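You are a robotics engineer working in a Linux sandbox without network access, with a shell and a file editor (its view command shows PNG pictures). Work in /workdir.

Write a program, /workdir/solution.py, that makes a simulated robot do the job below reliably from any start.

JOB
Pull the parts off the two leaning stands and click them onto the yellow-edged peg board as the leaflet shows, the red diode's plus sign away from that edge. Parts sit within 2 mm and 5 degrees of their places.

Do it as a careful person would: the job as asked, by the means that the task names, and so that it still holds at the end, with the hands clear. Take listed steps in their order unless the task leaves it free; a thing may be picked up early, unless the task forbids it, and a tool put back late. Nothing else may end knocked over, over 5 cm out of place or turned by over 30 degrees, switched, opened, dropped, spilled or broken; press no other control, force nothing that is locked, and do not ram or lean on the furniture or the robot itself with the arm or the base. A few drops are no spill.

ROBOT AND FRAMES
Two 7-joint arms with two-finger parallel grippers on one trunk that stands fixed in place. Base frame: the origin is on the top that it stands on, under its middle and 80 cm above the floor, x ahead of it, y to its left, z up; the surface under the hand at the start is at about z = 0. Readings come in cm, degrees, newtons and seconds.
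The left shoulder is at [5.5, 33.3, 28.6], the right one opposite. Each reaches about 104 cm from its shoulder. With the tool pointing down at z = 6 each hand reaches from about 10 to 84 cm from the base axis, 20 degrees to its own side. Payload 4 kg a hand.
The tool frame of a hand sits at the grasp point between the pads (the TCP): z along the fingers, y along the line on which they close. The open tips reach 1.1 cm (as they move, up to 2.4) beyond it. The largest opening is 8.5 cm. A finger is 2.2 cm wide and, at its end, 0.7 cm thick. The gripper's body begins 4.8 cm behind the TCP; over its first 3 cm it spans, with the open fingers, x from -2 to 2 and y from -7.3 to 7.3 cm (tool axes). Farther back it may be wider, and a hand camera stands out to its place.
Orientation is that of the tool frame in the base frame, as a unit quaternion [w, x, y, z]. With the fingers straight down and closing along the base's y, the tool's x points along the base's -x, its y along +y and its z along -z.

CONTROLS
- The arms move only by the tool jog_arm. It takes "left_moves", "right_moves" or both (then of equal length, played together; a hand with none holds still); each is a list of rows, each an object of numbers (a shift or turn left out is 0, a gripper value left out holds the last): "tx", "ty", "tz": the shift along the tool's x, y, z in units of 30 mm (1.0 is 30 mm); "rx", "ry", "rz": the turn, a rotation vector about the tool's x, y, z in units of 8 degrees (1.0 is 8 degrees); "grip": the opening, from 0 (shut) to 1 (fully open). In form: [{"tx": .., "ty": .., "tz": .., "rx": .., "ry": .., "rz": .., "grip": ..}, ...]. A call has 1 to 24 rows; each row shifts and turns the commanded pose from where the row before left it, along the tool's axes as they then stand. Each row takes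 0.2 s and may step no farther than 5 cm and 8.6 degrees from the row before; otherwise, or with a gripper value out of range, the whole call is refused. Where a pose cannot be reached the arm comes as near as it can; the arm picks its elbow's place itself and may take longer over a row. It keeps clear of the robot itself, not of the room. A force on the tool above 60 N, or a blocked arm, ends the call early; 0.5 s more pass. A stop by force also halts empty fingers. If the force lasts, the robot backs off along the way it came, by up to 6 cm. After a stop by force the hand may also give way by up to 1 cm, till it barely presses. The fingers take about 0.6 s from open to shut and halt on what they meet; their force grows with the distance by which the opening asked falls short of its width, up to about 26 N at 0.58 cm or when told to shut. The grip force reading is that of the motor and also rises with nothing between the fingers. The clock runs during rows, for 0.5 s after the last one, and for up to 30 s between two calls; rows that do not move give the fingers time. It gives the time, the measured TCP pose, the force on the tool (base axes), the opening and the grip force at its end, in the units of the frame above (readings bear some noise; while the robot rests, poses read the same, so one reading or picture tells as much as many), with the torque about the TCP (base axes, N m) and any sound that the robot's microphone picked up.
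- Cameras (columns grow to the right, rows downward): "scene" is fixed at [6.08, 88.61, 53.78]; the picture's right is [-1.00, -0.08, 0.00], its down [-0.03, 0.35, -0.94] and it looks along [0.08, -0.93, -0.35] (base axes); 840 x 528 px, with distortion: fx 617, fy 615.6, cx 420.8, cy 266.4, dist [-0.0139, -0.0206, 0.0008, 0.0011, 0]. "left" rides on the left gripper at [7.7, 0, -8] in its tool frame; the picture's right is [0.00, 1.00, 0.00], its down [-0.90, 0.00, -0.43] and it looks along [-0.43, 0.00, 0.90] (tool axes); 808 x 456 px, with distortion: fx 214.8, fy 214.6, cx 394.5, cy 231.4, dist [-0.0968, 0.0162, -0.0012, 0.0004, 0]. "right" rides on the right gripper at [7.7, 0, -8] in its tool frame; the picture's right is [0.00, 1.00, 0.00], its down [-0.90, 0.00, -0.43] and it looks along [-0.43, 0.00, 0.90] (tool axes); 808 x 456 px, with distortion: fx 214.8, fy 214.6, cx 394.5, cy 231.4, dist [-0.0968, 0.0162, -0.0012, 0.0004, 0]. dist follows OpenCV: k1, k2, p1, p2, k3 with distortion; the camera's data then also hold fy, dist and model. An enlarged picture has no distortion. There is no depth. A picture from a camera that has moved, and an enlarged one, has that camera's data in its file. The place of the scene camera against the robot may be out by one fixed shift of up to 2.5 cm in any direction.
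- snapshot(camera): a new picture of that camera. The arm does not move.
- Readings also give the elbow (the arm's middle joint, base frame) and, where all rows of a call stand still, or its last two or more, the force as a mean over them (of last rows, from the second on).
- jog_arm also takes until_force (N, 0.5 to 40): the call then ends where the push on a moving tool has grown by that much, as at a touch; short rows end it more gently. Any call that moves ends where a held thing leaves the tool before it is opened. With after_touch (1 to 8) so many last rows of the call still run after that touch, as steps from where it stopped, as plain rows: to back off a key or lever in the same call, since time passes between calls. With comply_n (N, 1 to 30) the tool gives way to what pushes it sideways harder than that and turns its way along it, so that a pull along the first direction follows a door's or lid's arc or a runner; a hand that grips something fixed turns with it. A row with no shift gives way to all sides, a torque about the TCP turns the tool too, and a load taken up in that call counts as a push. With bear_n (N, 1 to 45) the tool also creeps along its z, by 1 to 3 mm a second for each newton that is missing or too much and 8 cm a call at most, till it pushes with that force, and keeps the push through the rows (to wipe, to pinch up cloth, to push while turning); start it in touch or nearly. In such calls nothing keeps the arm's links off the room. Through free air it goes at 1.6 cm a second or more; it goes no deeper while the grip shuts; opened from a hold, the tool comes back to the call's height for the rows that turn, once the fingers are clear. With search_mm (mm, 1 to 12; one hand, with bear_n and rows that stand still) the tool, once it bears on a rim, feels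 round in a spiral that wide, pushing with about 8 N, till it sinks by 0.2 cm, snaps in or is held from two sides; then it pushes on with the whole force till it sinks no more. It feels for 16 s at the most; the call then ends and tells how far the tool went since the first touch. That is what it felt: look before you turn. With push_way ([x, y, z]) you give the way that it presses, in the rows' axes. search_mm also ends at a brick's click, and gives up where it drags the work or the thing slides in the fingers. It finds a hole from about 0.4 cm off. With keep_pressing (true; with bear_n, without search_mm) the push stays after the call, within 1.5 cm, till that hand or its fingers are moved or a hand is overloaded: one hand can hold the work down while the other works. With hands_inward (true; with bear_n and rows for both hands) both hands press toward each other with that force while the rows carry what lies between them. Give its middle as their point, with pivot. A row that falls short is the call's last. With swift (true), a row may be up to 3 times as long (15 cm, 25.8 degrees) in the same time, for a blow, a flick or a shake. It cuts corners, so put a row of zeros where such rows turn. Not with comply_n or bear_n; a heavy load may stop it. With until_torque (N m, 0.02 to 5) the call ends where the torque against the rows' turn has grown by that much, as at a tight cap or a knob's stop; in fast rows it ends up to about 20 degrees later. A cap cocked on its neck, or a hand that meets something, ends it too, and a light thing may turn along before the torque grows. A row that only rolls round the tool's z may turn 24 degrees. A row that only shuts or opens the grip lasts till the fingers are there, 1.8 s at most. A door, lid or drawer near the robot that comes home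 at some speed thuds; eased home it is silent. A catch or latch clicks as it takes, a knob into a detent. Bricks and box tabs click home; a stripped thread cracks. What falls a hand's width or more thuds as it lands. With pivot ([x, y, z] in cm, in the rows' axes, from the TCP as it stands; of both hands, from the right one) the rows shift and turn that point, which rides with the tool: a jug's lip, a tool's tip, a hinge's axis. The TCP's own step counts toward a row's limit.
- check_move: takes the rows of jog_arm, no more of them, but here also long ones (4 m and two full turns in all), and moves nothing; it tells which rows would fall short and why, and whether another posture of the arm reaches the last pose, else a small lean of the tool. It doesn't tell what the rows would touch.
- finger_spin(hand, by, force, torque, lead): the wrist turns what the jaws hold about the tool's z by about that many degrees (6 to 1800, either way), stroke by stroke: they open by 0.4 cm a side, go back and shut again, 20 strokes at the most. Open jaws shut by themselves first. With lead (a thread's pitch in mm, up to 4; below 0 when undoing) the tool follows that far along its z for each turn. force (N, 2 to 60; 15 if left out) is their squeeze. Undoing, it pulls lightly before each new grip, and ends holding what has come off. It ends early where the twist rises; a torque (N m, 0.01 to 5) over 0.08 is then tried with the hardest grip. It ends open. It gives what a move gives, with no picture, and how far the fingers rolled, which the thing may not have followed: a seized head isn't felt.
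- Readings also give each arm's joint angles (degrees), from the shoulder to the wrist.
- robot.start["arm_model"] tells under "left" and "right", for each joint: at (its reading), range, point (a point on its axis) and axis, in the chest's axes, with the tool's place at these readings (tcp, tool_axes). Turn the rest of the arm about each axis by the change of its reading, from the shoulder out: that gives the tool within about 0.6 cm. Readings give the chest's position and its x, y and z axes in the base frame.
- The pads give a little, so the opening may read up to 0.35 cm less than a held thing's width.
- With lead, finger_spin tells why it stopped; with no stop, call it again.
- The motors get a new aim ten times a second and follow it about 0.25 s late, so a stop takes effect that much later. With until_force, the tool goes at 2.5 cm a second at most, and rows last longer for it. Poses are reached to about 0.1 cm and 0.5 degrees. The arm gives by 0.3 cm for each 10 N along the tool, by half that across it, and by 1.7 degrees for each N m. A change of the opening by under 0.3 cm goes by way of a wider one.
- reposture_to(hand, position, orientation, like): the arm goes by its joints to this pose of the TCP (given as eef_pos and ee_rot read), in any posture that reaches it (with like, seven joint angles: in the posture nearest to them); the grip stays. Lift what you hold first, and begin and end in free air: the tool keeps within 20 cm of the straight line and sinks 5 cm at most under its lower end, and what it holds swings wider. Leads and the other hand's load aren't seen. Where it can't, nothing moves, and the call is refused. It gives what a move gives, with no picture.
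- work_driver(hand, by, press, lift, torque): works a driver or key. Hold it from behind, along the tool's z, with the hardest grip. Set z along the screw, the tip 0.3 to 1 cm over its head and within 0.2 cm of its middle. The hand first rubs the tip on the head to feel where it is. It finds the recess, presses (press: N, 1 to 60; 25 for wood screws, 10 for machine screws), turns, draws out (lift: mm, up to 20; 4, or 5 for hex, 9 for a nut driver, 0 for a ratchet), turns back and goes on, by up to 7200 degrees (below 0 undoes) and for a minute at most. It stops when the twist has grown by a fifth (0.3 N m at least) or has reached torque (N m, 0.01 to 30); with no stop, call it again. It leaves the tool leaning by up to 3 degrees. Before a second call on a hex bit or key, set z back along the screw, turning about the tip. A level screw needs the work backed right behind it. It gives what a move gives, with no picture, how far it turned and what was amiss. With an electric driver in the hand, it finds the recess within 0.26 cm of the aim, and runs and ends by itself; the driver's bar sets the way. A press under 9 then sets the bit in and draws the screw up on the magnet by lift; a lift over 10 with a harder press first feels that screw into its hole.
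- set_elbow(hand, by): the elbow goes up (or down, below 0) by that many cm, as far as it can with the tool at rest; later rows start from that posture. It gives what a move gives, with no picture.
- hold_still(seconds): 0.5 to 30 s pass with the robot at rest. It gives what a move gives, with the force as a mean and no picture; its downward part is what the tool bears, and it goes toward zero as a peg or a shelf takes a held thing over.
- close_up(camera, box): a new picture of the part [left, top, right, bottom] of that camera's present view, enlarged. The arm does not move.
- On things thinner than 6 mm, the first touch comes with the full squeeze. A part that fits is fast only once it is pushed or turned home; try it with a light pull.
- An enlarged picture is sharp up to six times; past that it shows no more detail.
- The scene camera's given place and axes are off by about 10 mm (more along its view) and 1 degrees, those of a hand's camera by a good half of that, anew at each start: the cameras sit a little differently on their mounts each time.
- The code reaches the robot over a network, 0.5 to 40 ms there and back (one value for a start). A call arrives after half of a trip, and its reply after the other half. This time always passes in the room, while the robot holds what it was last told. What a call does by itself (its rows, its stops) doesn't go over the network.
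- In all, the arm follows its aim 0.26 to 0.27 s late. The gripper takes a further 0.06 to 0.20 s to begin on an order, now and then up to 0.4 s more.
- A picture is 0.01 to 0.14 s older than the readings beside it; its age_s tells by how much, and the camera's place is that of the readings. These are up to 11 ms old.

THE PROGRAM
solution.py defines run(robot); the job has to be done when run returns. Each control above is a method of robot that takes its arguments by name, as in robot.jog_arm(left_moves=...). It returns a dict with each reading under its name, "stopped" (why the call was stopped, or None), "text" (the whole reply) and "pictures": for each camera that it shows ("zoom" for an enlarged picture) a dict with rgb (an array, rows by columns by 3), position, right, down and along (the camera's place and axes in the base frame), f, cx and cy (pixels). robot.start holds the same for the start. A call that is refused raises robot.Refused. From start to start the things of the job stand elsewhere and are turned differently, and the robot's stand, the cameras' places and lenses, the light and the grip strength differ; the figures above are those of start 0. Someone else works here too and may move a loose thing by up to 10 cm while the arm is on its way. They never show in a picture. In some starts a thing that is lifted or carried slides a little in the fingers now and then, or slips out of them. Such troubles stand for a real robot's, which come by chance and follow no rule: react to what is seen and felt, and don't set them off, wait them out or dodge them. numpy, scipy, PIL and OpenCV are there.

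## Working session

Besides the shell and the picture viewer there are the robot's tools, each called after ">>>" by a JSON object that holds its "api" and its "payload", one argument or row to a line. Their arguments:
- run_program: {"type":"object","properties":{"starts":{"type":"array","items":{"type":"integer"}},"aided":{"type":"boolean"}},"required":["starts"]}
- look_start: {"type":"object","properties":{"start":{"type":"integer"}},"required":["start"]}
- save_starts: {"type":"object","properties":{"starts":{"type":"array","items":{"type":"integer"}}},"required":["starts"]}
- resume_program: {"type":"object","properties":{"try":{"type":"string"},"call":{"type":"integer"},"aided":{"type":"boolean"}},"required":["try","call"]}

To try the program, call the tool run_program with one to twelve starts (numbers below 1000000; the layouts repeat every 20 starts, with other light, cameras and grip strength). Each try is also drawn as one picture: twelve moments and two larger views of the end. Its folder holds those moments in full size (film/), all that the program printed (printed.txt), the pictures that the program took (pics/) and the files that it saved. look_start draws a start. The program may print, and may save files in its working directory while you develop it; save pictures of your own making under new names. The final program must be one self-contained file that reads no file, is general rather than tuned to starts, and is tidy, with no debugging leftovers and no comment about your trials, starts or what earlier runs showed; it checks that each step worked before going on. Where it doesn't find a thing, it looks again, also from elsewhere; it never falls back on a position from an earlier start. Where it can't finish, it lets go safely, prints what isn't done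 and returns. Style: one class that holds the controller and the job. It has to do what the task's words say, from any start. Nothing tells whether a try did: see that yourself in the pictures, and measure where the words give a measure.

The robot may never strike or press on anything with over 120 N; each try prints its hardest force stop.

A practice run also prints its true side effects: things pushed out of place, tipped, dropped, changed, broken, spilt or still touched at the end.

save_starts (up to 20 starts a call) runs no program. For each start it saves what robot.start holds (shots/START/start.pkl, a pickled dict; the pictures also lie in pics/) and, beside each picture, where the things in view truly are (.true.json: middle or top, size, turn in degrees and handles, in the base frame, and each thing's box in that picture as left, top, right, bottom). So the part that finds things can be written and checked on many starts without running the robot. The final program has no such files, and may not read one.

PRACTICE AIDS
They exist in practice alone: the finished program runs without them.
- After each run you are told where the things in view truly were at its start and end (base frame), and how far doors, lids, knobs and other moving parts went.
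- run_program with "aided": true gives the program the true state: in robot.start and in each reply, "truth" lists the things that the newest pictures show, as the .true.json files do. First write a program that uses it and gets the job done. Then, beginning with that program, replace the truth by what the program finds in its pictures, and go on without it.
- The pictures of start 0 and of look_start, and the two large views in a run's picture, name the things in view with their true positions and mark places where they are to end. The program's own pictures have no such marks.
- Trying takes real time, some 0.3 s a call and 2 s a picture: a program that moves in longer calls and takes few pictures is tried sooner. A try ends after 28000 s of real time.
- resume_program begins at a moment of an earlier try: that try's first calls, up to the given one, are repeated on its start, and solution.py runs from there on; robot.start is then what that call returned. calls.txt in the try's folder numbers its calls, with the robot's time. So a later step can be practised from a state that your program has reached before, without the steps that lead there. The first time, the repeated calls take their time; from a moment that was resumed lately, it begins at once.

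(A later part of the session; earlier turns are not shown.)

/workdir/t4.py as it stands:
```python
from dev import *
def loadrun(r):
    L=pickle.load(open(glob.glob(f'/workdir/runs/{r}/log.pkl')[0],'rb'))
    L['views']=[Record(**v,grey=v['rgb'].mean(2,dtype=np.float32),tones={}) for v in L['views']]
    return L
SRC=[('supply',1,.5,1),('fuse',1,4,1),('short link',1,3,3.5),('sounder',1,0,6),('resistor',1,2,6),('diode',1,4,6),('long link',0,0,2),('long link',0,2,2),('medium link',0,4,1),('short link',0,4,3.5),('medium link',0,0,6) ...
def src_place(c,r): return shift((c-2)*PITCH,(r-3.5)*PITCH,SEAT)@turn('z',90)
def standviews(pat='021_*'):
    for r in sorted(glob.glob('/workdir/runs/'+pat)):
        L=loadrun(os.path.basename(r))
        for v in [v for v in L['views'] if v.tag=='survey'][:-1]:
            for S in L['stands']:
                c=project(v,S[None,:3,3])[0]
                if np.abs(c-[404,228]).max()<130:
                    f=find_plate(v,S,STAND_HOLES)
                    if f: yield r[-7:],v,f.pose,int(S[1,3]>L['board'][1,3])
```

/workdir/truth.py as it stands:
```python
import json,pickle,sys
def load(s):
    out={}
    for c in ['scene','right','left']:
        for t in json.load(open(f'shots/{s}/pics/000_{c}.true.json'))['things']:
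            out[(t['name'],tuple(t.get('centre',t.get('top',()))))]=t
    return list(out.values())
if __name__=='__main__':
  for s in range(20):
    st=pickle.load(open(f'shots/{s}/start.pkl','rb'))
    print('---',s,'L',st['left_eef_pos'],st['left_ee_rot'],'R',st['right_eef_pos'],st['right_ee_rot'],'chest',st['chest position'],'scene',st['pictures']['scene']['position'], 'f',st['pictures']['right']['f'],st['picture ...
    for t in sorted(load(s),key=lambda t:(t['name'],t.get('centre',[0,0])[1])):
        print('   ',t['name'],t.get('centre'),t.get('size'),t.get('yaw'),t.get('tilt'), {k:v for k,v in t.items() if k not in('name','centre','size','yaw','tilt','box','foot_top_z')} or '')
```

```bash
cd /workdir && ls && wc -l src/* && cat f0.txt | cut -c1-200 | tail -40; ps aux | grep off.py | head
```

```text
base.py
build.sh
cal0.py
cal1.py
cases.py
cs
dev.py
devlib.py
e1.py
e2.py
e3.py
e4.py
e5.py
e6.py
e7.py
e8.py
e9.py
ev.sh
f0.txt
f1.txt
feas.py
feas2.py
gd.py
geo.pkl
geo1.py
geo2.py
grips.pkl
kin.py
lf
lg.sh
mont.py
off.py
pics
runs
s77.pkl
shots
slim.py
solution.py
src
src_bak1
st1_0.pkl
st1_1.pkl
start0
t1.py
t10.py
t11.py
t12.py
t13.py
t14.py
t15.py
t16.py
t17.py
t18.py
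t19.py
t2.py
t20.py
t21.py
t22.py
t23.py
t24.py
t25.py
t26.py
t3.py
t4.py
t5.py
t6.py
t7.py
t8.py
t9.py
truth.py
util.py
v
  525 src/a_geo.py
  143 src/b_arm.py
  794 src/c_class.py
   69 src/x_dev.py
 1531 total
0 sup:r-42=146>T(17,0) sup:rL-12=35 fus:r0=1 sou:r24=22 res:r24=97>T(17,6) res:rL-12=30 lon:r0=5 med:rL-12=32 med:l0=7 lon:l12=17 dio:rL-12=43 med:l0=5 med:l0=2 sho:l0=5 sho:r24=26 high 21 30s
1 sup:lL0=39 fus:lL24=47 sou:l0=10 res:lL-12=37 lon:r24=20 med:r0=9 med:r12=10 lon:l36=58 (nf) HUB! dio:lL12=55 med:l0=5 med:r0=13 sho:r12=9 sho:l36=45 high 32 43s
2 sup:r12=12 fus:r0=2 sou:r0=4 res:r12=14 lon:l0=5 med:lL-12=33 med:l0=4 lon:l0=3 dio:lL-12=37 med:l0=2 med:l0=3 sho:l24=16 sho:r0=6 high 21 29s
3 sup:l12=27 fus:l36=43 sou:l0=11 (nf) res:l-12=21 lon:l0=7 med:r36=28 med:r12=8 lon:l24=32 dio:lL12=38 med:l0=4 med:r0=7 sho:r0=3 sho:l36=43 high 21 30s
4 sup:lL24=134>T(37,31) sup:rL-12=38 fus:lL46=148>T(10,19) (nf) HUB! fus:r0=18 sou:lL36=62 (nf) HUB! res:lL36=59 (nf) lon:r0=14 med:r-12=20 med:r0=2 lon:r24=15 dio:rL36=38 med:r0=3 med:l36=36 sho:rL-2
5 sup:r46=53 fus:r0=1 sou:r12=15 res:r46=50 lon:l0=5 med:l0=1 med:l0=2 lon:l0=2 dio:r0=13 med:l0=5 med:l0=2 sho:l0=1 sho:r-12=20 high 26 36s
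6 sup:r24=19 fus:r12=8 sou:r0=6 res:r0=4 lon:l0=5 med:lL-12=33 med:l0=4 lon:l0=2 dio:rL0=29 med:l0=6 med:l12=9 sho:r0=13 sho:l0=6 high 18 28s
agent     3463  0.0  0.0   4320  2644 ?        S    14:34   0:00 grep off.py
```

```bash
cd /workdir && cat src/a_geo.py
```

```text
"""Builds the leaflet's press-stud circuit on the yellow-edged peg board.

Lengths are in cm and poses are 4 x 4 matrices.  A peg plate (the board or a
stand) has its origin amid its pegs, level with the rims of its octagonal holes;
x counts the columns and y the rows.  The board's yellow edge runs before row 0.
A part has its origin amid its underside and x along its length.
"""
from collections import Counter
from itertools import chain, islice, product
from types import SimpleNamespace as Record

import cv2
import numpy as np
from scipy.ndimage import gaussian_filter1d
from scipy.spatial.transform import Rotation

PITCH = 2.8  # from peg to peg
THICK = 0.65  # a part's body, and so one level of the circuit
SEAT, PEG_TOP = 0.11, 0.36  # a plate's top and its pegs', over the rims of its holes
BOARD_HEIGHT, BOARD_HOLES = 1.08, (6, 6)
YELLOW_EDGE = 10.55  # from the board's origin
STAND_HEIGHT, STAND_HOLES, STAND_TILT = 8.6, (4, 7), 38
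LEAFLET_TILT = 62

# The leaflet's steps: kind, column, row, level, heading.  The diode's plus sign is at its -x end.
CIRCUIT = [
    ("supply", 0.5, 1, 0, 90), ("fuse", 4, 0, 0, 0), ("sounder", 4, 3, 0, 90),
    ("resistor", 6, 1, 0, 90), ("long link", 3, 6, 0, 0), ("medium link", 6, 5, 0, 90),
    ("medium link", 2, 0, 1, 0), ("long link", 1, 4, 1, 90), ("diode", 6, 3, 1, -90),
    ("medium link", 4, 5, 1, 90), ("medium link", 4, 1, 1, 90),
    ("short link", 5.5, 6, 1, 0), ("short link", 5.5, 0, 1, 0),
]

HANDS = ("left", "right")
UP = np.array([0.0, 0.0, 1.0])
DOWN = np.diag([-1.0, 1.0, -1.0, 1.0])  # the fingers straight down, the camera on the -x side
FULL_OPENING = 8.5
UPPER_ARM, FOREARM, WRIST_TO_TCP = 42.1, 31.4, 31.0
SWIVELS = np.radians([0, -20, 20, -40, 40])  # of the elbow, from its highest place
TILTS = (0, 12, -12, 24, -24, 36, -36, -42, 46)  # of the hand on a part; above 0 its camera is on the upper side
HANDS_APART = 2.7  # along a part that passes from one to the other
TIP_GAP = 0.18  # from the lowest corner of a finger to the underside of the part that it holds
DEEP_GAP = -0.15  # the same in a surer grip, with which a part cannot be pressed on


# ---------------------------------------------------------------- poses

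def unit(v):
    return v / (np.linalg.norm(v, axis=-1, keepdims=True) + 1e-12)


def nudge(v):
    """Poses from shifts and rotation vectors, six numbers each."""
    v = np.array(v, float)
    pose = np.tile(np.eye(4), v.shape[:-1] + (1, 1))
    pose[..., :3, :3] = Rotation.from_rotvec(v[..., 3:]).as_matrix()
    pose[..., :3, 3] = v[..., :3]
    return pose


def shift(x, y, z):
    return nudge([x, y, z, 0, 0, 0])


def turn(axis, degrees):
    return nudge(np.eye(6)[3 + "xyz".index(axis)] * np.radians(degrees))


def offset(a, b):
    """The shift and rotation vector from pose a to pose b, in a's axes."""
    step = np.linalg.inv(a) @ b
    return np.concatenate([step[..., :3, 3], Rotation.from_matrix(step[..., :3, :3]).as_rotvec()], -1)


def kinship(pose, poses):
    """From 1 for the same pose down to 0 for a much different one."""
    way = offset(pose, poses)
    return np.exp(-(way[:, 3:] ** 2).sum(1) - (way[:, :3] ** 2).sum(1) / 400)


def transform(pose, points):
    return np.asarray(points, float) @ np.swapaxes(pose[..., :3, :3], -1, -2) + pose[..., None, :3, 3]


def line(a, b, step):
    """Poses from just after a up to b, at most a step or 7.5 degrees apart."""
    move = offset(a, b)
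    count = int(max(np.linalg.norm(move[:3]) / step, np.linalg.norm(move[3:]) / np.radians(7.5))) + 1
    return a @ nudge(np.arange(1, count + 1)[:, None] / count * move)


def rows_through(start, poses):
    """The rows of jog_arm that lead from a pose through the given ones."""
    steps = offset(np.concatenate([[start], poses[:-1]]), poses) / np.repeat([3, np.radians(8)], 3)
    return [dict(zip(("tx", "ty", "tz", "rx", "ry", "rz"), step)) for step in steps.tolist()]


def level(board):
    """The board's pose as it would be flat on the table."""
    return shift(*board[:2, 3], BOARD_HEIGHT) @ turn("z", np.degrees(np.arctan2(board[1, 0], board[0, 0])))


def grid(xs, ys, z=0.0):
    x, y = np.meshgrid(xs, ys)
    return np.stack([x, y, np.full(x.shape, z)], -1)


def lattice(columns, rows):
    """A centred lattice of the pegs' pitch."""
    return grid(np.arange(columns) - (columns - 1) / 2, np.arange(rows) - (rows - 1) / 2) * PITCH


# ---------------------------------------------------------------- the parts

def contour(corners, height, foot):
    """Points along a polygon: x, y, z, the normal that leaves the part's face, and the z of the
    edge that shows when this normal points at the camera (nan if then it is hidden)."""
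    corners, points = np.array(corners, float), []
    for a, b in zip(corners, np.roll(corners, -1, 0)):
        count = max(1, round(np.linalg.norm(b - a) / 0.25))
        x, y = unit(b - a)
        points += [[*(a + (b - a) * (i + 0.5) / count), height, y, -x, foot] for i in range(count)]
    return np.array(points)


def disc(x, y, radius=0.41, height=THICK + 0.02):
    angles = np.arange(12) * -np.pi / 6
    return contour(np.c_[x + radius * np.cos(angles), y + radius * np.sin(angles)], height, np.nan)


def make_kind(half, tone, edges, bump, holds, label=None, roll=0):
    """How a part looks and is held with one of its faces up.

    half: half length and width; tone: what sets the face off in a picture; bump: what stands out
    from the body; holds: where along it to grip; label: the middle and half size of a
    printed patch whose like at the other end is blank; roll: how far it is from upright.
    """
    return Record(half=np.array(half), tone=tone, edges=np.concatenate(edges), bump=bump, holds=holds,
                  label=label, roll=roll)


def make_link(count, label):
    """A link upright, upside down and on its side."""
    studs = lattice(count, 1)[0, :, 0]
    end = studs[-1] + 0.68
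    side = [(x + dx, y) for x in studs for dx, y in ((-0.8, -0.49), (-0.33, -0.69), (0.33, -0.69), (0.8, -0.49))]
    side = np.array([(-end, -0.3)] + side[1:-1] + [(end, -0.3)])
    edges = [contour(np.r_[side, -side], THICK - 0.04, 0.08)] + [disc(x, 0) for x in studs]
    flank = [contour([(-end, -0.24), (end, -0.24), (end, 0.24), (-end, 0.24)], 1.2, 0.2)]
    bump = ([-end + 0.4, -0.25, 0], [end - 0.4, 0.25, 1.0])
    holds = (0, PITCH, -PITCH) if count > 2 else (HANDS_APART / 2, -HANDS_APART / 2)
    return [make_kind((end, 0.69), "green", edges, bump, holds if count > 2 else (0,), label),
            make_kind((end, 0.69), "green", edges, bump, holds, roll=180),
            make_kind((end, 0.55), "green", flank, bump, holds, roll=90)]


def make_card(tone, label, width=1.03, studs=((-PITCH, 0), (PITCH, 0)), marks=(),
              bump=([-0.7, -0.7, 0], [0.7, 0.7, 1.3])):
    """A card upright and upside down."""
    inner = width - 0.11
    side = np.array([(-3.7, 0.53 - inner), (-3.16, -inner), (3.16, -inner), (3.7, 0.53 - inner)])
    face = contour(np.r_[side, -side], THICK, THICK)
    face = face[~np.all((face[:, :2] > bump[0][:2]) & (face[:, :2] < np.add(bump[1][:2], 0.3)), axis=1)]
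    side = side + np.sign(side) * 0.1
    sockets = [disc(x, y, 0.42, THICK - 0.1) for x in (-PITCH, 0, PITCH) for y in {studs[0][1], -studs[0][1]}]
    back = [contour(np.r_[side, -side], THICK - 0.1, 0.05), *sockets]
    front, holds = [face, *(disc(*stud) for stud in studs), *marks], (0, 2, -2)
    x, y, z = np.abs(bump).max(0)
    return [make_kind((3.8, width), tone, front, bump, holds, label),
            make_kind((3.8, width), "light", back, ([-x, -y, THICK - z], [x, y, THICK]), holds, roll=180)]


# Each is looked for before those that it might pass for.
FACES = {
    "supply": make_card("warm", (-2.8, -1.4, 0.5, 0.5), 2.37, [(-2.8, -1.4), (2.8, -1.4), (-2.8, 1.4)],
                        bump=([-2.2, -0.35, 0], [3.5, 2.3, 2.8])),
    "fuse": make_card("warm", (-1.5, -0.3, 0.8, 0.4), marks=[disc(0, 0)]),
    "diode": make_card("warm", (0.85, 0, 0.3, 0.3)),
    "sounder": make_card("dark", (-2.05, -0.55, 0.35, 0.2), marks=[disc(0, 0, 0.68, THICK + 0.35)]),
    "resistor": make_card("dark", (-1.75, -0.52, 0.6, 0.18)),
    "long link": make_link(5, (-1.4, 0, 0.6, 0.25)),
    "medium link": make_link(3, (-1.4, 0, 0.6, 0.25)),
    "short link": make_link(2, (0, 0, 0.6, 0.25)),
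}
KINDS = {name: faces[0] for name, faces in FACES.items()}


def seats(step):
    """The poses on the board that fulfil a step of the circuit."""
    kind, column, row, level, heading = step
    pose = shift((column - 3) * PITCH, (row - 3) * PITCH, SEAT + level * THICK) @ turn("z", heading)
    return [pose, pose @ turn("z", 180)] if "link" in kind else [pose]


# ---------------------------------------------------------------- pictures

def camera_pose(picture):
    pose = shift(*picture["position"])
    pose[:3, :3] = Rotation.from_matrix(np.c_[picture["right"], picture["down"], picture["along"]]).as_matrix()
    return pose


def make_view(picture, mount):
    """A view of a picture; the mount is how the camera sits against its stated place."""
    stated = camera_pose(picture)
    return Record(rgb=picture["rgb"], grey=picture["rgb"].mean(2, dtype=np.float32), dist=picture.get("dist", (0, 0)),
                  f=np.array([picture["f"], picture.get("fy", picture["f"])]),
                  centre=np.array([picture["cx"], picture["cy"]]) - 0.5, stated=stated, pose=stated @ mount, tones={})


def project(view, points):
    local = (points - view.pose[:3, 3]) @ view.pose[:3, :3]
    flat = np.clip(local[..., :2] / np.maximum(local[..., 2:], 1e-3), -50, 50)
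    r2 = (flat ** 2).sum(-1, keepdims=True)
    return view.f * flat * (1 + view.dist[0] * r2 + view.dist[1] * r2 ** 2) + view.centre


def sample(view, image, points):
    """The image's values where the view shows a two-dimensional array of points; nan outside."""
    pixels = project(view, points).astype(np.float32)
    return cv2.remap(image, pixels[..., 0], pixels[..., 1], cv2.INTER_LINEAR, borderValue=(np.nan,) * 3)


def rectify(view, image, plane, half, scale):
    """The image as it would look from straight over a plane, at scale pixels to the cm."""
    xs, ys = (np.arange(-round(h * scale), round(h * scale) + 1) / scale for h in half)
    return sample(view, image, transform(plane, grid(xs, ys)))


def toned(view, tone):
    """A channel in which the named colour is high."""
    if tone not in view.tones:
        red, green, blue = cv2.split(view.rgb.astype(np.float32))
        total = red + green + blue + 15
        view.tones.update(light=0.5 * np.log(total), dark=-0.25 * np.log(total),
                          green=np.maximum((green - red) / total, -0.03),
                          warm=(red - blue) / total, yellow=(np.minimum(red, green) - blue) / total)
    return view.tones[tone]


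def misfit(pose, marks):
    """How far the rays to marks pass from their points on a body at a pose in the camera's axes."""
    local = np.linalg.inv(pose)
    eye, rays = local[:3, 3], marks[:, 5:] @ local[:3, :3].T
    hits = eye + rays * ((marks[:, 2] - eye[2]) / rays[:, 2])[:, None]
    return ((hits - marks[:, :3])[:, :2] * marks[:, 3:5]).sum(1)


def sightings(view, pose, points, normals, seen):
    """Marks for misfit: points of a body, the directions that count, and the rays to where they showed."""
    return np.c_[points, normals, transform(np.linalg.inv(view.pose) @ pose, seen)]


def solve(misses, v, noise, leeway):
    """The values that bring the misses to zero, outliers aside, each held to zero by its leeway."""
    for _ in range(8):
        miss = misses(v)
        slopes = np.array([(misses(v + step) - miss) / 1e-5 for step in np.eye(len(v)) * 1e-5])
        weighted = slopes / (noise ** 2 + miss ** 2)
        v = v - np.linalg.solve(weighted @ slopes.T + np.diag(leeway ** -2), weighted @ miss + v / leeway ** 2)
    return v


def adjust(sights, expected, pose, noise, leeway, swell=1e-4):
    """The pose that best explains the marks of views, and their misses.

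    It is held to the expected one by a leeway in cm and degrees; blur may move all edges outward by about swell.
    """
    def misses(v):
        moved = expected @ nudge(v[:6])
        return np.concatenate([misfit(np.linalg.inv(view.pose) @ moved, marks) for view, marks in sights]) - v[6]

    v = solve(misses, np.r_[offset(expected, pose), 0], noise, np.r_[leeway[:3], np.radians(leeway[3:]), swell])
    return expected @ nudge(v[:6]), np.abs(misses(v))


def find_holes(view, pose, holes, radius):
    """Which of the holes of a plate show within a radius of their places, and where in its plane."""
    scale, size, half = 20, 26, np.abs(holes).max(0)[:2].round() + 4
    x, y, _ = np.abs(np.moveaxis(grid(*[np.arange(-size, size + 1) / scale] * 2), -1, 0))
    rim = np.exp(-((np.maximum(np.maximum(x, y), (x + y) / 2 ** 0.5) - 0.97) / 0.07) ** 2)
    top = np.nan_to_num(rectify(view, view.grey, pose, half, scale))
    lines = np.minimum(cv2.morphologyEx(top, cv2.MORPH_TOPHAT, np.ones((5, 5))), 60)
    match = cv2.matchTemplate(lines, rim.astype(np.float32), cv2.TM_CCOEFF_NORMED)
    reach, found, seen = round(radius * scale), [], []
    for index, hole in enumerate(holes):
        left, upper = np.round((hole[:2] + half) * scale).astype(int) - size - reach
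        window = match[upper:upper + 2 * reach + 1, left:left + 2 * reach + 1]
        _, score, _, (u, v) = cv2.minMaxLoc(window)
        if score > 0.38 and 0 < min(u, v) and max(u, v) < 2 * reach:
            fine = [summit(*window[v, u - 1:u + 2]), summit(*window[v - 1:v + 2, u])]
            found.append(index)
            seen.append([*((np.array([left + u, upper + v]) + size + fine) / scale - half), 0])
    return found, np.array(seen)


def summit(before, middle, after):
    """The place of a parabola's top, from three samples a unit apart."""
    return np.clip((after - before) / (2 * (2 * middle - before - after) + 1e-9), -0.5, 0.5)


def fit_plate(view, expected, shape, radius, leeway):
    """A plate's pose from its holes and the marks that agree with it, or None."""
    pose, holes = expected, lattice(*shape).reshape(-1, 3)
    for reach in (radius, max(0.3, radius / 2), 0.2):
        found, seen = find_holes(view, pose, holes, reach)
        if len(found) < 4:
            return None
        marks = np.concatenate([sightings(view, pose, holes[found], [axis] * len(found), seen) for axis in np.eye(2)])
        pose, misses = adjust([(view, marks)], expected, pose, reach / 10, leeway)
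    good = misses.reshape(2, -1).max(0) < 0.06
    return Record(pose=pose, count=good.sum(), marks=marks[np.tile(good, 2)]) if good.sum() >= 4 else None


def recentre(view, pose, shape):
    """A plate's pose moved by whole pegs, if that takes in clearly more of the holes in view."""
    wide = lattice(shape[0] + 6, shape[1] + 6)
    present = np.zeros(wide.shape[:2])
    present.flat[find_holes(view, pose, wide.reshape(-1, 3), 0.2)[0]] = 1
    counts = np.lib.stride_tricks.sliding_window_view(present, shape[::-1]).sum((2, 3))
    counts[3, 3] += 1.5
    row, column = np.unravel_index(counts.argmax(), counts.shape)
    return pose @ shift((column - 3) * PITCH, (row - 3) * PITCH, 0)


def find_plate(view, guess, shape):
    """A plate's fit from a rough guess, if most of it shows."""
    loose = (2, 2, 2, 3, 3, 10)
    for x, y in product((0, PITCH / 2), repeat=2):
        fit = fit_plate(view, guess @ shift(x, y, 0), shape, 1.3, loose)
        fit = fit and fit_plate(view, recentre(view, fit.pose, shape), shape, 0.4, loose)
        if fit and fit.count >= 0.33 * np.prod(shape):
            return fit
    return None


def fit_mount(seen, board):
    """The camera's mount and the board's pose that explain the marks of several views, and the worst view's miss."""
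    flat = level(board)
    leeway = np.array([1, 1, 1, 0.02, 0.02, 0.02, 5, 5, 0.2, 0.01, 0.01, 0.3])

    def misses(v):
        return [misfit(np.linalg.inv(stated @ nudge(v[:6])) @ flat @ nudge(v[6:]), marks) for _, stated, marks in seen]

    v = solve(lambda v: np.concatenate(misses(v)), np.zeros(12), 0.15, leeway)
    return nudge(v[:6]), flat @ nudge(v[6:]), max(np.sqrt(np.mean(miss ** 2)) for miss in misses(v))


def board_guesses(view):
    """The poses that the board may have on either side of each long yellow strip in view."""
    scale, half, guesses = 5, np.array([50, 60]), []
    plane = shift(*view.pose[:2, 3], BOARD_HEIGHT)
    yellow = np.nan_to_num(rectify(view, toned(view, "yellow"), plane, half, scale)) > 0.16
    for outline in cv2.findContours(yellow.astype(np.uint8), cv2.RETR_EXTERNAL, cv2.CHAIN_APPROX_NONE)[0]:
        middle, size, angle = cv2.minAreaRect(outline)
        if 13 < max(size) / scale < 24 and min(size) / scale < 3:
            strip = plane @ shift(*(np.array(middle) / scale - half), 0) @ turn("z", angle + 90 * (size[1] > size[0]))
            guesses += [strip @ turn("z", side) @ shift(0, YELLOW_EDGE, 0) for side in (0, 180)]
    return sorted(guesses, key=lambda pose: -pose[0, 3])


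def has_yellow_edge(view, board):
    """Whether yellow shows along the board's front, and not along its back."""
    band = grid(np.arange(-8, 8.1, 0.5), np.arange(-0.6, 0.61, 0.1) - YELLOW_EDGE, SEAT)
    front, back = ((np.nan_to_num(sample(view, toned(view, "yellow"), transform(pose, band))) > 0.16).any(0).mean()
                   for pose in (board, board @ turn("z", 180)))
    return front > back + 0.25


def stand_guesses(view, around, leaflet):
    """Poses before the leaflet at which dark holes and light bars alternate as on a stand, likeliest first."""
    scale, half, border = 3, 24, 12
    shade = cv2.GaussianBlur(toned(view, "dark"), (0, 0), 0.8)
    points = grid(lattice(4, 1)[0, :, 0], lattice(1, 15)[:, 0, 1] / 2)
    slope = shift(0, 0, STAND_HEIGHT) @ turn("x", STAND_TILT)
    layers = [rectify(view, shade, shift(*around[:2], z), [half + border] * 2, scale)
              for z in transform(slope, points[:, 0])[:, 2]]
    headings, side, scores = np.arange(-120, -59, 3), 2 * half * scale + 1, []
    for heading in headings:
        places = np.round((transform(turn("z", heading) @ slope, points)[..., :2] + border) * scale).astype(int)
        dark = np.array([[layer[v:v + side, u:u + side] for u, v in row] for layer, row in zip(layers, places)])
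        contrast = dark[1::2] - np.maximum(dark[:-1:2], dark[2::2])
        scores.append(np.nan_to_num(np.clip(contrast, -0.02, 0.08)).mean((0, 1)))
    ground = grid(*(np.linspace(middle - half, middle + half, side) for middle in around[:2]))
    best = np.where(transform(np.linalg.inv(leaflet), ground)[..., 2] > 3, np.max(scores, 0), -1)
    for _ in range(2):
        u, v = cv2.minMaxLoc(best)[3]
        yield shift(*ground[v, u]) @ turn("z", headings[np.argmax([score[v, u] for score in scores])]) @ slope
        best[np.linalg.norm(ground - ground[v, u], axis=2) < 12] = -1


def fit_leaflet(views, board):
    """The leaning plane behind the board on which the views agree best."""
    images = [cv2.GaussianBlur(view.grey, (0, 0), 1) - cv2.GaussianBlur(view.grey, (0, 0), 4) for view in views]
    sheet = grid(np.arange(-22, 22, 0.4), np.arange(0, 22, 0.4))

    def agreement(plane):
        prints = np.nan_to_num([np.tanh(sample(view, image, transform(plane, sheet)) / 15)
                                for view, image in zip(views, images)])
        return (prints.sum(0) ** 2).sum() - (prints ** 2).sum()

    return max((shift(board[0, 3] + distance, board[1, 3], 0) @ turn("z", heading) @ turn("x", LEAFLET_TILT)
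                for distance in np.arange(11, 36, 0.5) for heading in np.arange(-111, -68, 3)), key=agreement)


def visible_edges(view, kind, pose):
    """The points and normals of a part's edges as they show from the camera."""
    edges = kind.edges.copy()
    eye = (np.linalg.inv(pose) @ view.pose)[:3, 3]
    facing = (unit(eye - edges[:, :3])[:, :2] * edges[:, 3:5]).sum(1)
    edges[:, 2] = np.where(facing > 0.3 * np.isnan(edges[:, 5]), edges[:, 5], edges[:, 2])
    edges = edges[~np.isnan(edges[:, 2])]
    return edges[:, :3], np.c_[edges[:, 3:5], np.zeros(len(edges))]


def colour_ends(inner, outer):
    """How clearly a colour ends between an inner sample and outer ones, from 0 to 1; a third where they are unseen."""
    return np.nan_to_num(np.clip((inner - np.min(outer, 0)) / 0.08, 0, 1), nan=1 / 3)


def likeness(view, kind, poses, reach):
    """For each of many poses, the share of a part's edges at which its colour ends within reach."""
    image, (points, normals) = toned(view, kind.tone), visible_edges(view, kind, poses[len(poses) // 2])
    inner, *outer = (sample(view, image, transform(poses, points + normals * depth))
                     for depth in (-reach, *np.arange(0.05 - reach, reach + 0.06, 0.08)[1:]))
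    return colour_ends(inner, outer).mean(1)


def edge_marks(view, kind, pose, reach):
    """Marks of the edges that show within reach of a part's, and how many were to be expected."""
    points, normals = visible_edges(view, kind, pose)
    depths = np.arange(-reach - 0.06, reach + 0.061, 0.015)
    profiles = sample(view, toned(view, kind.tone),
                      transform(pose, points[:, None] + normals[:, None] * depths[:, None]))
    shown = ~np.isnan(profiles).any(1)
    drops = -gaussian_filter1d(np.nan_to_num(profiles), 1.5, order=1, mode="nearest")
    at = (drops * np.exp(-0.7 * (depths / reach) ** 2))[:, 1:-1].argmax(1) + 1
    around = [drops[np.arange(len(at)), at + i] for i in (-1, 0, 1)]
    seen = points + normals * (depths[at] + 0.015 * summit(*around))[:, None]
    marks = sightings(view, pose, points, normals[:, :2], seen)
    return marks[shown & (around[1] > 0.005)], max(shown.sum(), 0.6 * len(shown))


def fit_part(views, kind, expected, leeway, pose):
    """A part's pose from its edges and a guess, and the share of the edges in view that agree with it."""
    for reach in (0.3, 0.15, 0.1):
        marks, counts = zip(*(edge_marks(view, kind, pose, reach) for view in views))
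        if sum(map(len, marks)) < 15:
            return expected, 0.0
        pose, misses = adjust(list(zip(views, marks)), expected, pose, max(0.04, reach / 4), leeway, 0.04)
    return pose, (misses < 0.05).sum() / sum(counts)


def spot_part(view, kind, expected, leeway):
    """Like fit_part, for a part that may lie up to twice its leeway from the expected pose, within its plane."""
    steps = [np.arange(-int(2 * most / step), int(2 * most / step) + 1) * step
             for most, step in zip(np.take(leeway, (0, 1, 5)), (0.25, 0.25, 4))]
    moves = np.array([(x, y, 0, 0, 0, np.radians(angle)) for x, y, angle in product(*steps)])
    poses = expected @ nudge(moves)
    scores = likeness(view, kind, poses, 0.2) - 0.03 * np.linalg.norm(moves * (1, 1, 0, 0, 0, 3), axis=1)
    return fit_part([view], kind, expected, leeway, poses[scores.argmax()])


def print_contrast(view, kind, pose):
    """How much the tone varies where a part at a pose would have its label."""
    x, y, length, width = kind.label
    patch = grid(x + np.linspace(-length, length, 25), y + np.linspace(-width, width, 15), THICK)
    return np.nan_to_num(sample(view, toned(view, kind.tone), transform(pose, patch)).std())


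def read_heading(views, kind, pose):
    """The pose, or the same turned end for end, as the part's printed label tells."""
    return max((pose, pose @ turn("z", 180)), key=lambda p: sum(print_contrast(view, kind, p) for view in views))


def read_face(views, name, pose):
    """Whether a flat part is upright or upside down, as its print tells, and its pose."""
    upright, underside = FACES[name][:2]
    pose = read_heading(views, upright, pose)
    printed = np.median([print_contrast(view, upright, pose) for view in views]) > 0.025
    return upright if printed else underside, pose


def without(view, parts):
    """The view with parts, given as kinds and poses, blanked out."""
    blank = np.zeros(view.grey.shape, np.uint8)
    for kind, pose in parts:
        corners = transform(pose, list(product(*zip(-kind.half - 0.1, kind.half + 0.1), (0, THICK))))
        if (transform(np.linalg.inv(view.pose), corners)[:, 2] > 3).all():
            cv2.fillConvexPoly(blank, cv2.convexHull(project(view, corners).round().astype(np.int32)), 1)
    return Record(**{**vars(view), "rgb": np.where(blank[..., None], np.float32("nan"), view.rgb), "tones": {}})


def sweep(view, kind, plane, half):
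    """The poses on a square of a plane at which a part's outline fits better than close by."""
    scale, border = 6, 7
    side, image = 2 * half * scale + 1, toned(view, kind.tone)
    ground = grid(*[np.linspace(-half - border, half + border, side + 2 * border * scale)] * 2, THICK)
    top = sample(view, image, transform(plane, ground))
    ends = []
    for angle in np.arange(16) * np.pi / 8:
        inner, *outer = (cv2.warpAffine(top, np.c_[np.eye(2), -depth * scale * np.array([np.cos(angle), np.sin(angle)])],
                                        top.shape) for depth in (-0.22, -0.05, 0.1, 0.25))
        ends.append(colour_ends(inner, outer))
    headings, scores = np.radians(np.arange(0, 360, 4)), []
    for turned in nudge(headings[:, None] * np.r_[0, 0, 0, UP]):
        places = np.round((transform(turned, kind.edges[:, :3])[:, :2] + border) * scale).astype(int)
        x, y = turned[:2, :2] @ kind.edges[:, 3:5].T
        ways = np.round(np.arctan2(y, x) * 8 / np.pi).astype(int)
        scores.append(sum(ends[way][v:v + side, u:u + side] for way, (u, v) in zip(ways, places)) / len(ways))
    moves = np.zeros((side, side, 6))
    moves[..., :3], moves[..., 5] = grid(*[np.linspace(-half, half, side)] * 2), headings[np.argmax(scores, 0)]
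    best = np.max(scores, 0)
    peaks = (best == cv2.dilate(best, np.ones((9, 9)))) & (best > 0.5)
    return plane @ nudge(moves[peaks])


def home_in(views, kind, guess):
    """Like fit_part, from a guess that may be off by a centimetre and tilted."""
    pose, spread, dice = guess, np.array([0.4, 0.4, 0.7, 0.25, 0.2, 0.06]), np.random.default_rng(0)
    for reach in (0.4, 0.3, 0.3, 0.2, 0.2):
        moves = dice.normal(size=(1200, 6)) * spread
        best = moves[sum(likeness(view, kind, pose @ nudge(moves), reach) for view in views).argsort()[-40:]]
        pose, spread = pose @ nudge(best.mean(0)), 1.3 * best.std(0)
    return fit_part(views, kind, pose, (0.3, 0.3, 0.3, 8, 5, 3), pose)
```

```bash
cd /workdir && cat src/b_arm.py
```

```text
# ---------------------------------------------------------------- the hand and what it may hit

def tip_reach(opening):
    """How far the fingertips stand beyond the TCP."""
    return np.sqrt(5.7 ** 2 - (opening / 2 - 0.58) ** 2) - 3.26


def hand_shape(opening):
    """Balls (x, y, z, radius) that outline the hand; those at the fingers' ends are bare points."""
    side, tip, knuckle = opening / 2, tip_reach(opening), 5.4 + 0.12 * opening
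    quarter = [(1.1, side + y, tip - z, 0) for z in (0, 0.5, 1, 1.6, 2.3) for y in (0, min(0.7 + 0.8 * z, 1.4))]
    quarter += [(0.4, side + 0.7, tip, 0), (0.5, side + 0.7, tip - 3.4, 0.9), (0.6, side + 2.3, tip - 4.8, 1.2),
                (0.9, (knuckle + side + 2.3) / 2, -4.6, 1.45), (1.1, knuckle, -6.7, 1.25), (1, knuckle - 1.3, -8.2, 1.4)]
    body = [(0, 0, z, 4.3) for z in range(-27, -11, 3)] + [(0, 0, -31, 4.9), (-3.3, 0, -9.5, 2.9), (5, 0, -11.5, 1.6)]
    body += [(x, y * sign, z, 2.6) for x, y, z in ((7.9, 1.2, -9.4), (6, 2.8, -15)) for sign in (-1, 1)]
    return np.concatenate([np.array(quarter) * (x, y, 1, 1) for x in (-1, 1) for y in (-1, 1)] + [body])


def bulk(opening):
    """The balls of the hand that lie behind its fingers."""
    shape = hand_shape(opening)
    return shape[shape[:, 2] < -4]


def part_shape(kind, pose):
    """Bare points that outline a part at a pose."""
    length, width = kind.half - 0.1
    points = [*grid(np.linspace(-length, length, 9), (-width, width)).reshape(-1, 3), *product(*zip(*kind.bump))]
    return np.c_[transform(pose, points), np.zeros(len(points))]


def block(pose, low, high, radius=0):
    """A box between two corners, swollen by a radius."""
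    return np.linalg.inv(pose @ shift(*np.add(low, high) / 2)), np.subtract(high, low) / 2, radius


def rod(a, b, radius):
    pose, way = shift(*a), np.subtract(b, a)
    pose[:3, :3] = Rotation.align_vectors([way], [UP])[0].as_matrix()
    return block(pose, (0, 0, 0), UP * np.linalg.norm(way), radius)


def gaps(poses, shape, solids):
    """For each pose, the least distance from a shape to the solids."""
    inverses, halves, radii = (np.array(column, np.float32) for column in zip(*solids))
    least = [[]]
    for first in range(0, len(poses), 40):
        points = transform(poses[first:first + 40], shape[:, :3]).astype(np.float32)
        over = [np.abs(points @ inverses[:, i, :3].T + inverses[:, i, 3]) - halves[:, i] for i in range(3)]
        outside = np.sqrt(sum(np.maximum(part, 0) ** 2 for part in over))
        distance = np.where(outside > 0, outside, np.maximum.reduce(over)) - radii
        least.append((distance.min(2) - shape[:, 3]).min(1))
    return np.concatenate(least)


def joint_angles(shoulder, poses, swivel=0.0):
    """A Gen3 arm's joint angles in degrees for tool poses, with the elbow swivelled from its highest place."""
    wrist = poses[:, :3, 3] - WRIST_TO_TCP * poses[:, :3, 2] - shoulder
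    along, span = unit(wrist), np.linalg.norm(wrist, axis=1, keepdims=True)
    high = unit(UP - along * along[:, 2:])
    foot = np.minimum((UPPER_ARM ** 2 - FOREARM ** 2 + span ** 2) / (2 * span), UPPER_ARM - 1e-3)
    out = np.cos(swivel) * high + np.sin(swivel) * np.cross(along, high)
    elbow = foot * along + np.sqrt(UPPER_ARM ** 2 - foot ** 2) * out
    links = [np.broadcast_to(UP, wrist.shape), unit(elbow), unit(wrist - elbow), poses[:, :3, 2]]
    bends = [unit(np.cross(a, b)) for a, b in zip(links, links[1:])]
    bends[0] *= np.sign((bends[0] * bends[1]).sum(1, keepdims=True))
    hinges = [np.array([0, 1, 0]), *bends, -poses[:, :3, 1]]
    mirror = np.sign(shoulder[1]) * np.array([-1, 1, 1, 1])

    def angle(a, b, axis):
        return np.degrees(np.arctan2((np.cross(a, b) * axis).sum(1), (a * b).sum(1)))

    angles = np.zeros((len(poses), 7))
    angles[:, ::2] = np.transpose([angle(*triple) for triple in zip(hinges, hinges[1:], links)]) * mirror
    angles[:, 1::2] = np.transpose([angle(*triple) for triple in zip(links, links[1:], bends)])
    return angles


def in_reach(shoulder, poses):
    wrist = poses[:, :3, 3] - WRIST_TO_TCP * poses[:, :3, 2] - shoulder
    span = np.linalg.norm(wrist, axis=1)
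    bend = np.min([joint_angles(shoulder, poses, swivel)[:, 5] for swivel in SWIVELS], 0)
    return (span > 25.3) & (span < 72.5) & (np.hypot(*wrist.T[:2]) > 14) & (bend < 114)


def strain(shoulder, poses):
    """How awkward poses are: near the stops of the wrist and the elbow, or leaning far."""
    angles = joint_angles(shoulder, poses)
    return (angles[:, 6] / 150) ** 4 + ((angles[:, 3] - 88) / 58) ** 4 + 4 * (1 + poses[:, 2, 2]) ** 2


def swing(shoulder, start, goal, roll):
    """Poses on the straight way to a goal; the wrist's last joint, now at roll, turns evenly within its stops."""
    share = np.linspace(0, 1, 400)[:, None]
    lean = Rotation.align_vectors([goal[:3, 2]], [start[:3, 2]])[0].as_rotvec()
    poses = nudge(share * np.r_[0, 0, 0, lean]) @ start
    poses[:, :3, 3] = start[:3, 3] + share * (goal - start)[:3, 3]
    rolls = np.unwrap([roll, *joint_angles(shoulder, poses)[:, 6]], period=360)[1:, None]
    last = joint_angles(shoulder, goal[None])[0, 6] + np.array([-360, 0, 360])
    last = min(last[np.abs(last) < 184], key=lambda angle: abs(angle - rolls[0]))
    twist = np.radians(rolls[0] + share * (last - rolls[0]) - rolls) * np.sign(shoulder[1])
    poses = poses @ nudge(twist * np.r_[0, 0, 0, UP])
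    steps = np.linalg.norm(offset(poses[:-1], poses[1:]).reshape(-1, 2, 3), axis=2)
    rows = np.cumsum((steps / (3, np.radians(6.6))).max(1))
    poses = poses[1 + np.searchsorted(rows, np.linspace(0, rows[-1], int(rows[-1]) + 2)[1:]).clip(max=len(rows) - 1)]
    return np.concatenate([line(a, b, 4) for a, b in zip([start, *poses], poses)])


def make_grasp(kind, heading, hold, tilt, gap):
    """A way to hold a part: the tool's pose on it, the width between the fingers, and a cost."""
    lengthwise = heading % 180 > 0
    width = 2 * kind.half[0 if lengthwise else 1]
    slope = np.tan(np.radians(abs(tilt))) + 1e-6
    corner = min(1.1, (1 / slope - slope) / 6)  # so that the patch of contact is centred
    side = np.copysign(1, tilt)
    pose = (shift(hold, 0, gap) @ turn("z", heading) @ shift(side * corner, 0, 0) @ turn("y", tilt) @ DOWN
            @ shift(side * 1.1, 0, -tip_reach(width)))
    return Record(pose=pose, width=width, opening=width + 0.8, lengthwise=lengthwise, hold=hold, tilt=tilt, gap=gap,
                  key=(heading, hold, tilt), cost=max(0.5 * tilt, -1.2 * tilt) + 15 * lengthwise + 25 * (hold != 0))


def grasps(kind):
    ways = [*product((0, 180), kind.holds, TILTS), *product((90, 270), (0,), TILTS)]
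    found = [make_grasp(kind, *way, DEEP_GAP if kind.roll == 180 else TIP_GAP) for way in ways]
    return [grasp for grasp in found if grasp.width < FULL_OPENING - 0.7]


LOW_THINGS = block(np.eye(4), (-200, -200, 0), (200, 200, 3.5))  # the board and its parts, wherever they are
TRAVEL_GAP = 1.5
ASIDE = np.array(sorted(product((0, 3, -3, 7, -7, 12, -12), repeat=2), key=np.linalg.norm))
AHEAD = (30, 15, 0)  # where the search for the board begins
MEETING = (38, 0, 40)  # where a part passes from hand to hand
PULL, HOVER = 1.0, 1.9  # how far a part is drawn off its pegs; how high it waits over its seat
REGRIP_COST, LAST_RESORT = 45, 300
SQUEEZE = 0.3
PRESS_FORCE = 12
ATTEMPTS = 30
LOOSE = (0.6, 0.6, 0.15, 0.5, 1.5, 8)  # the leeway of a part that is not on pegs


def pose_of(part):
    return part.plate.pose @ part.place
```

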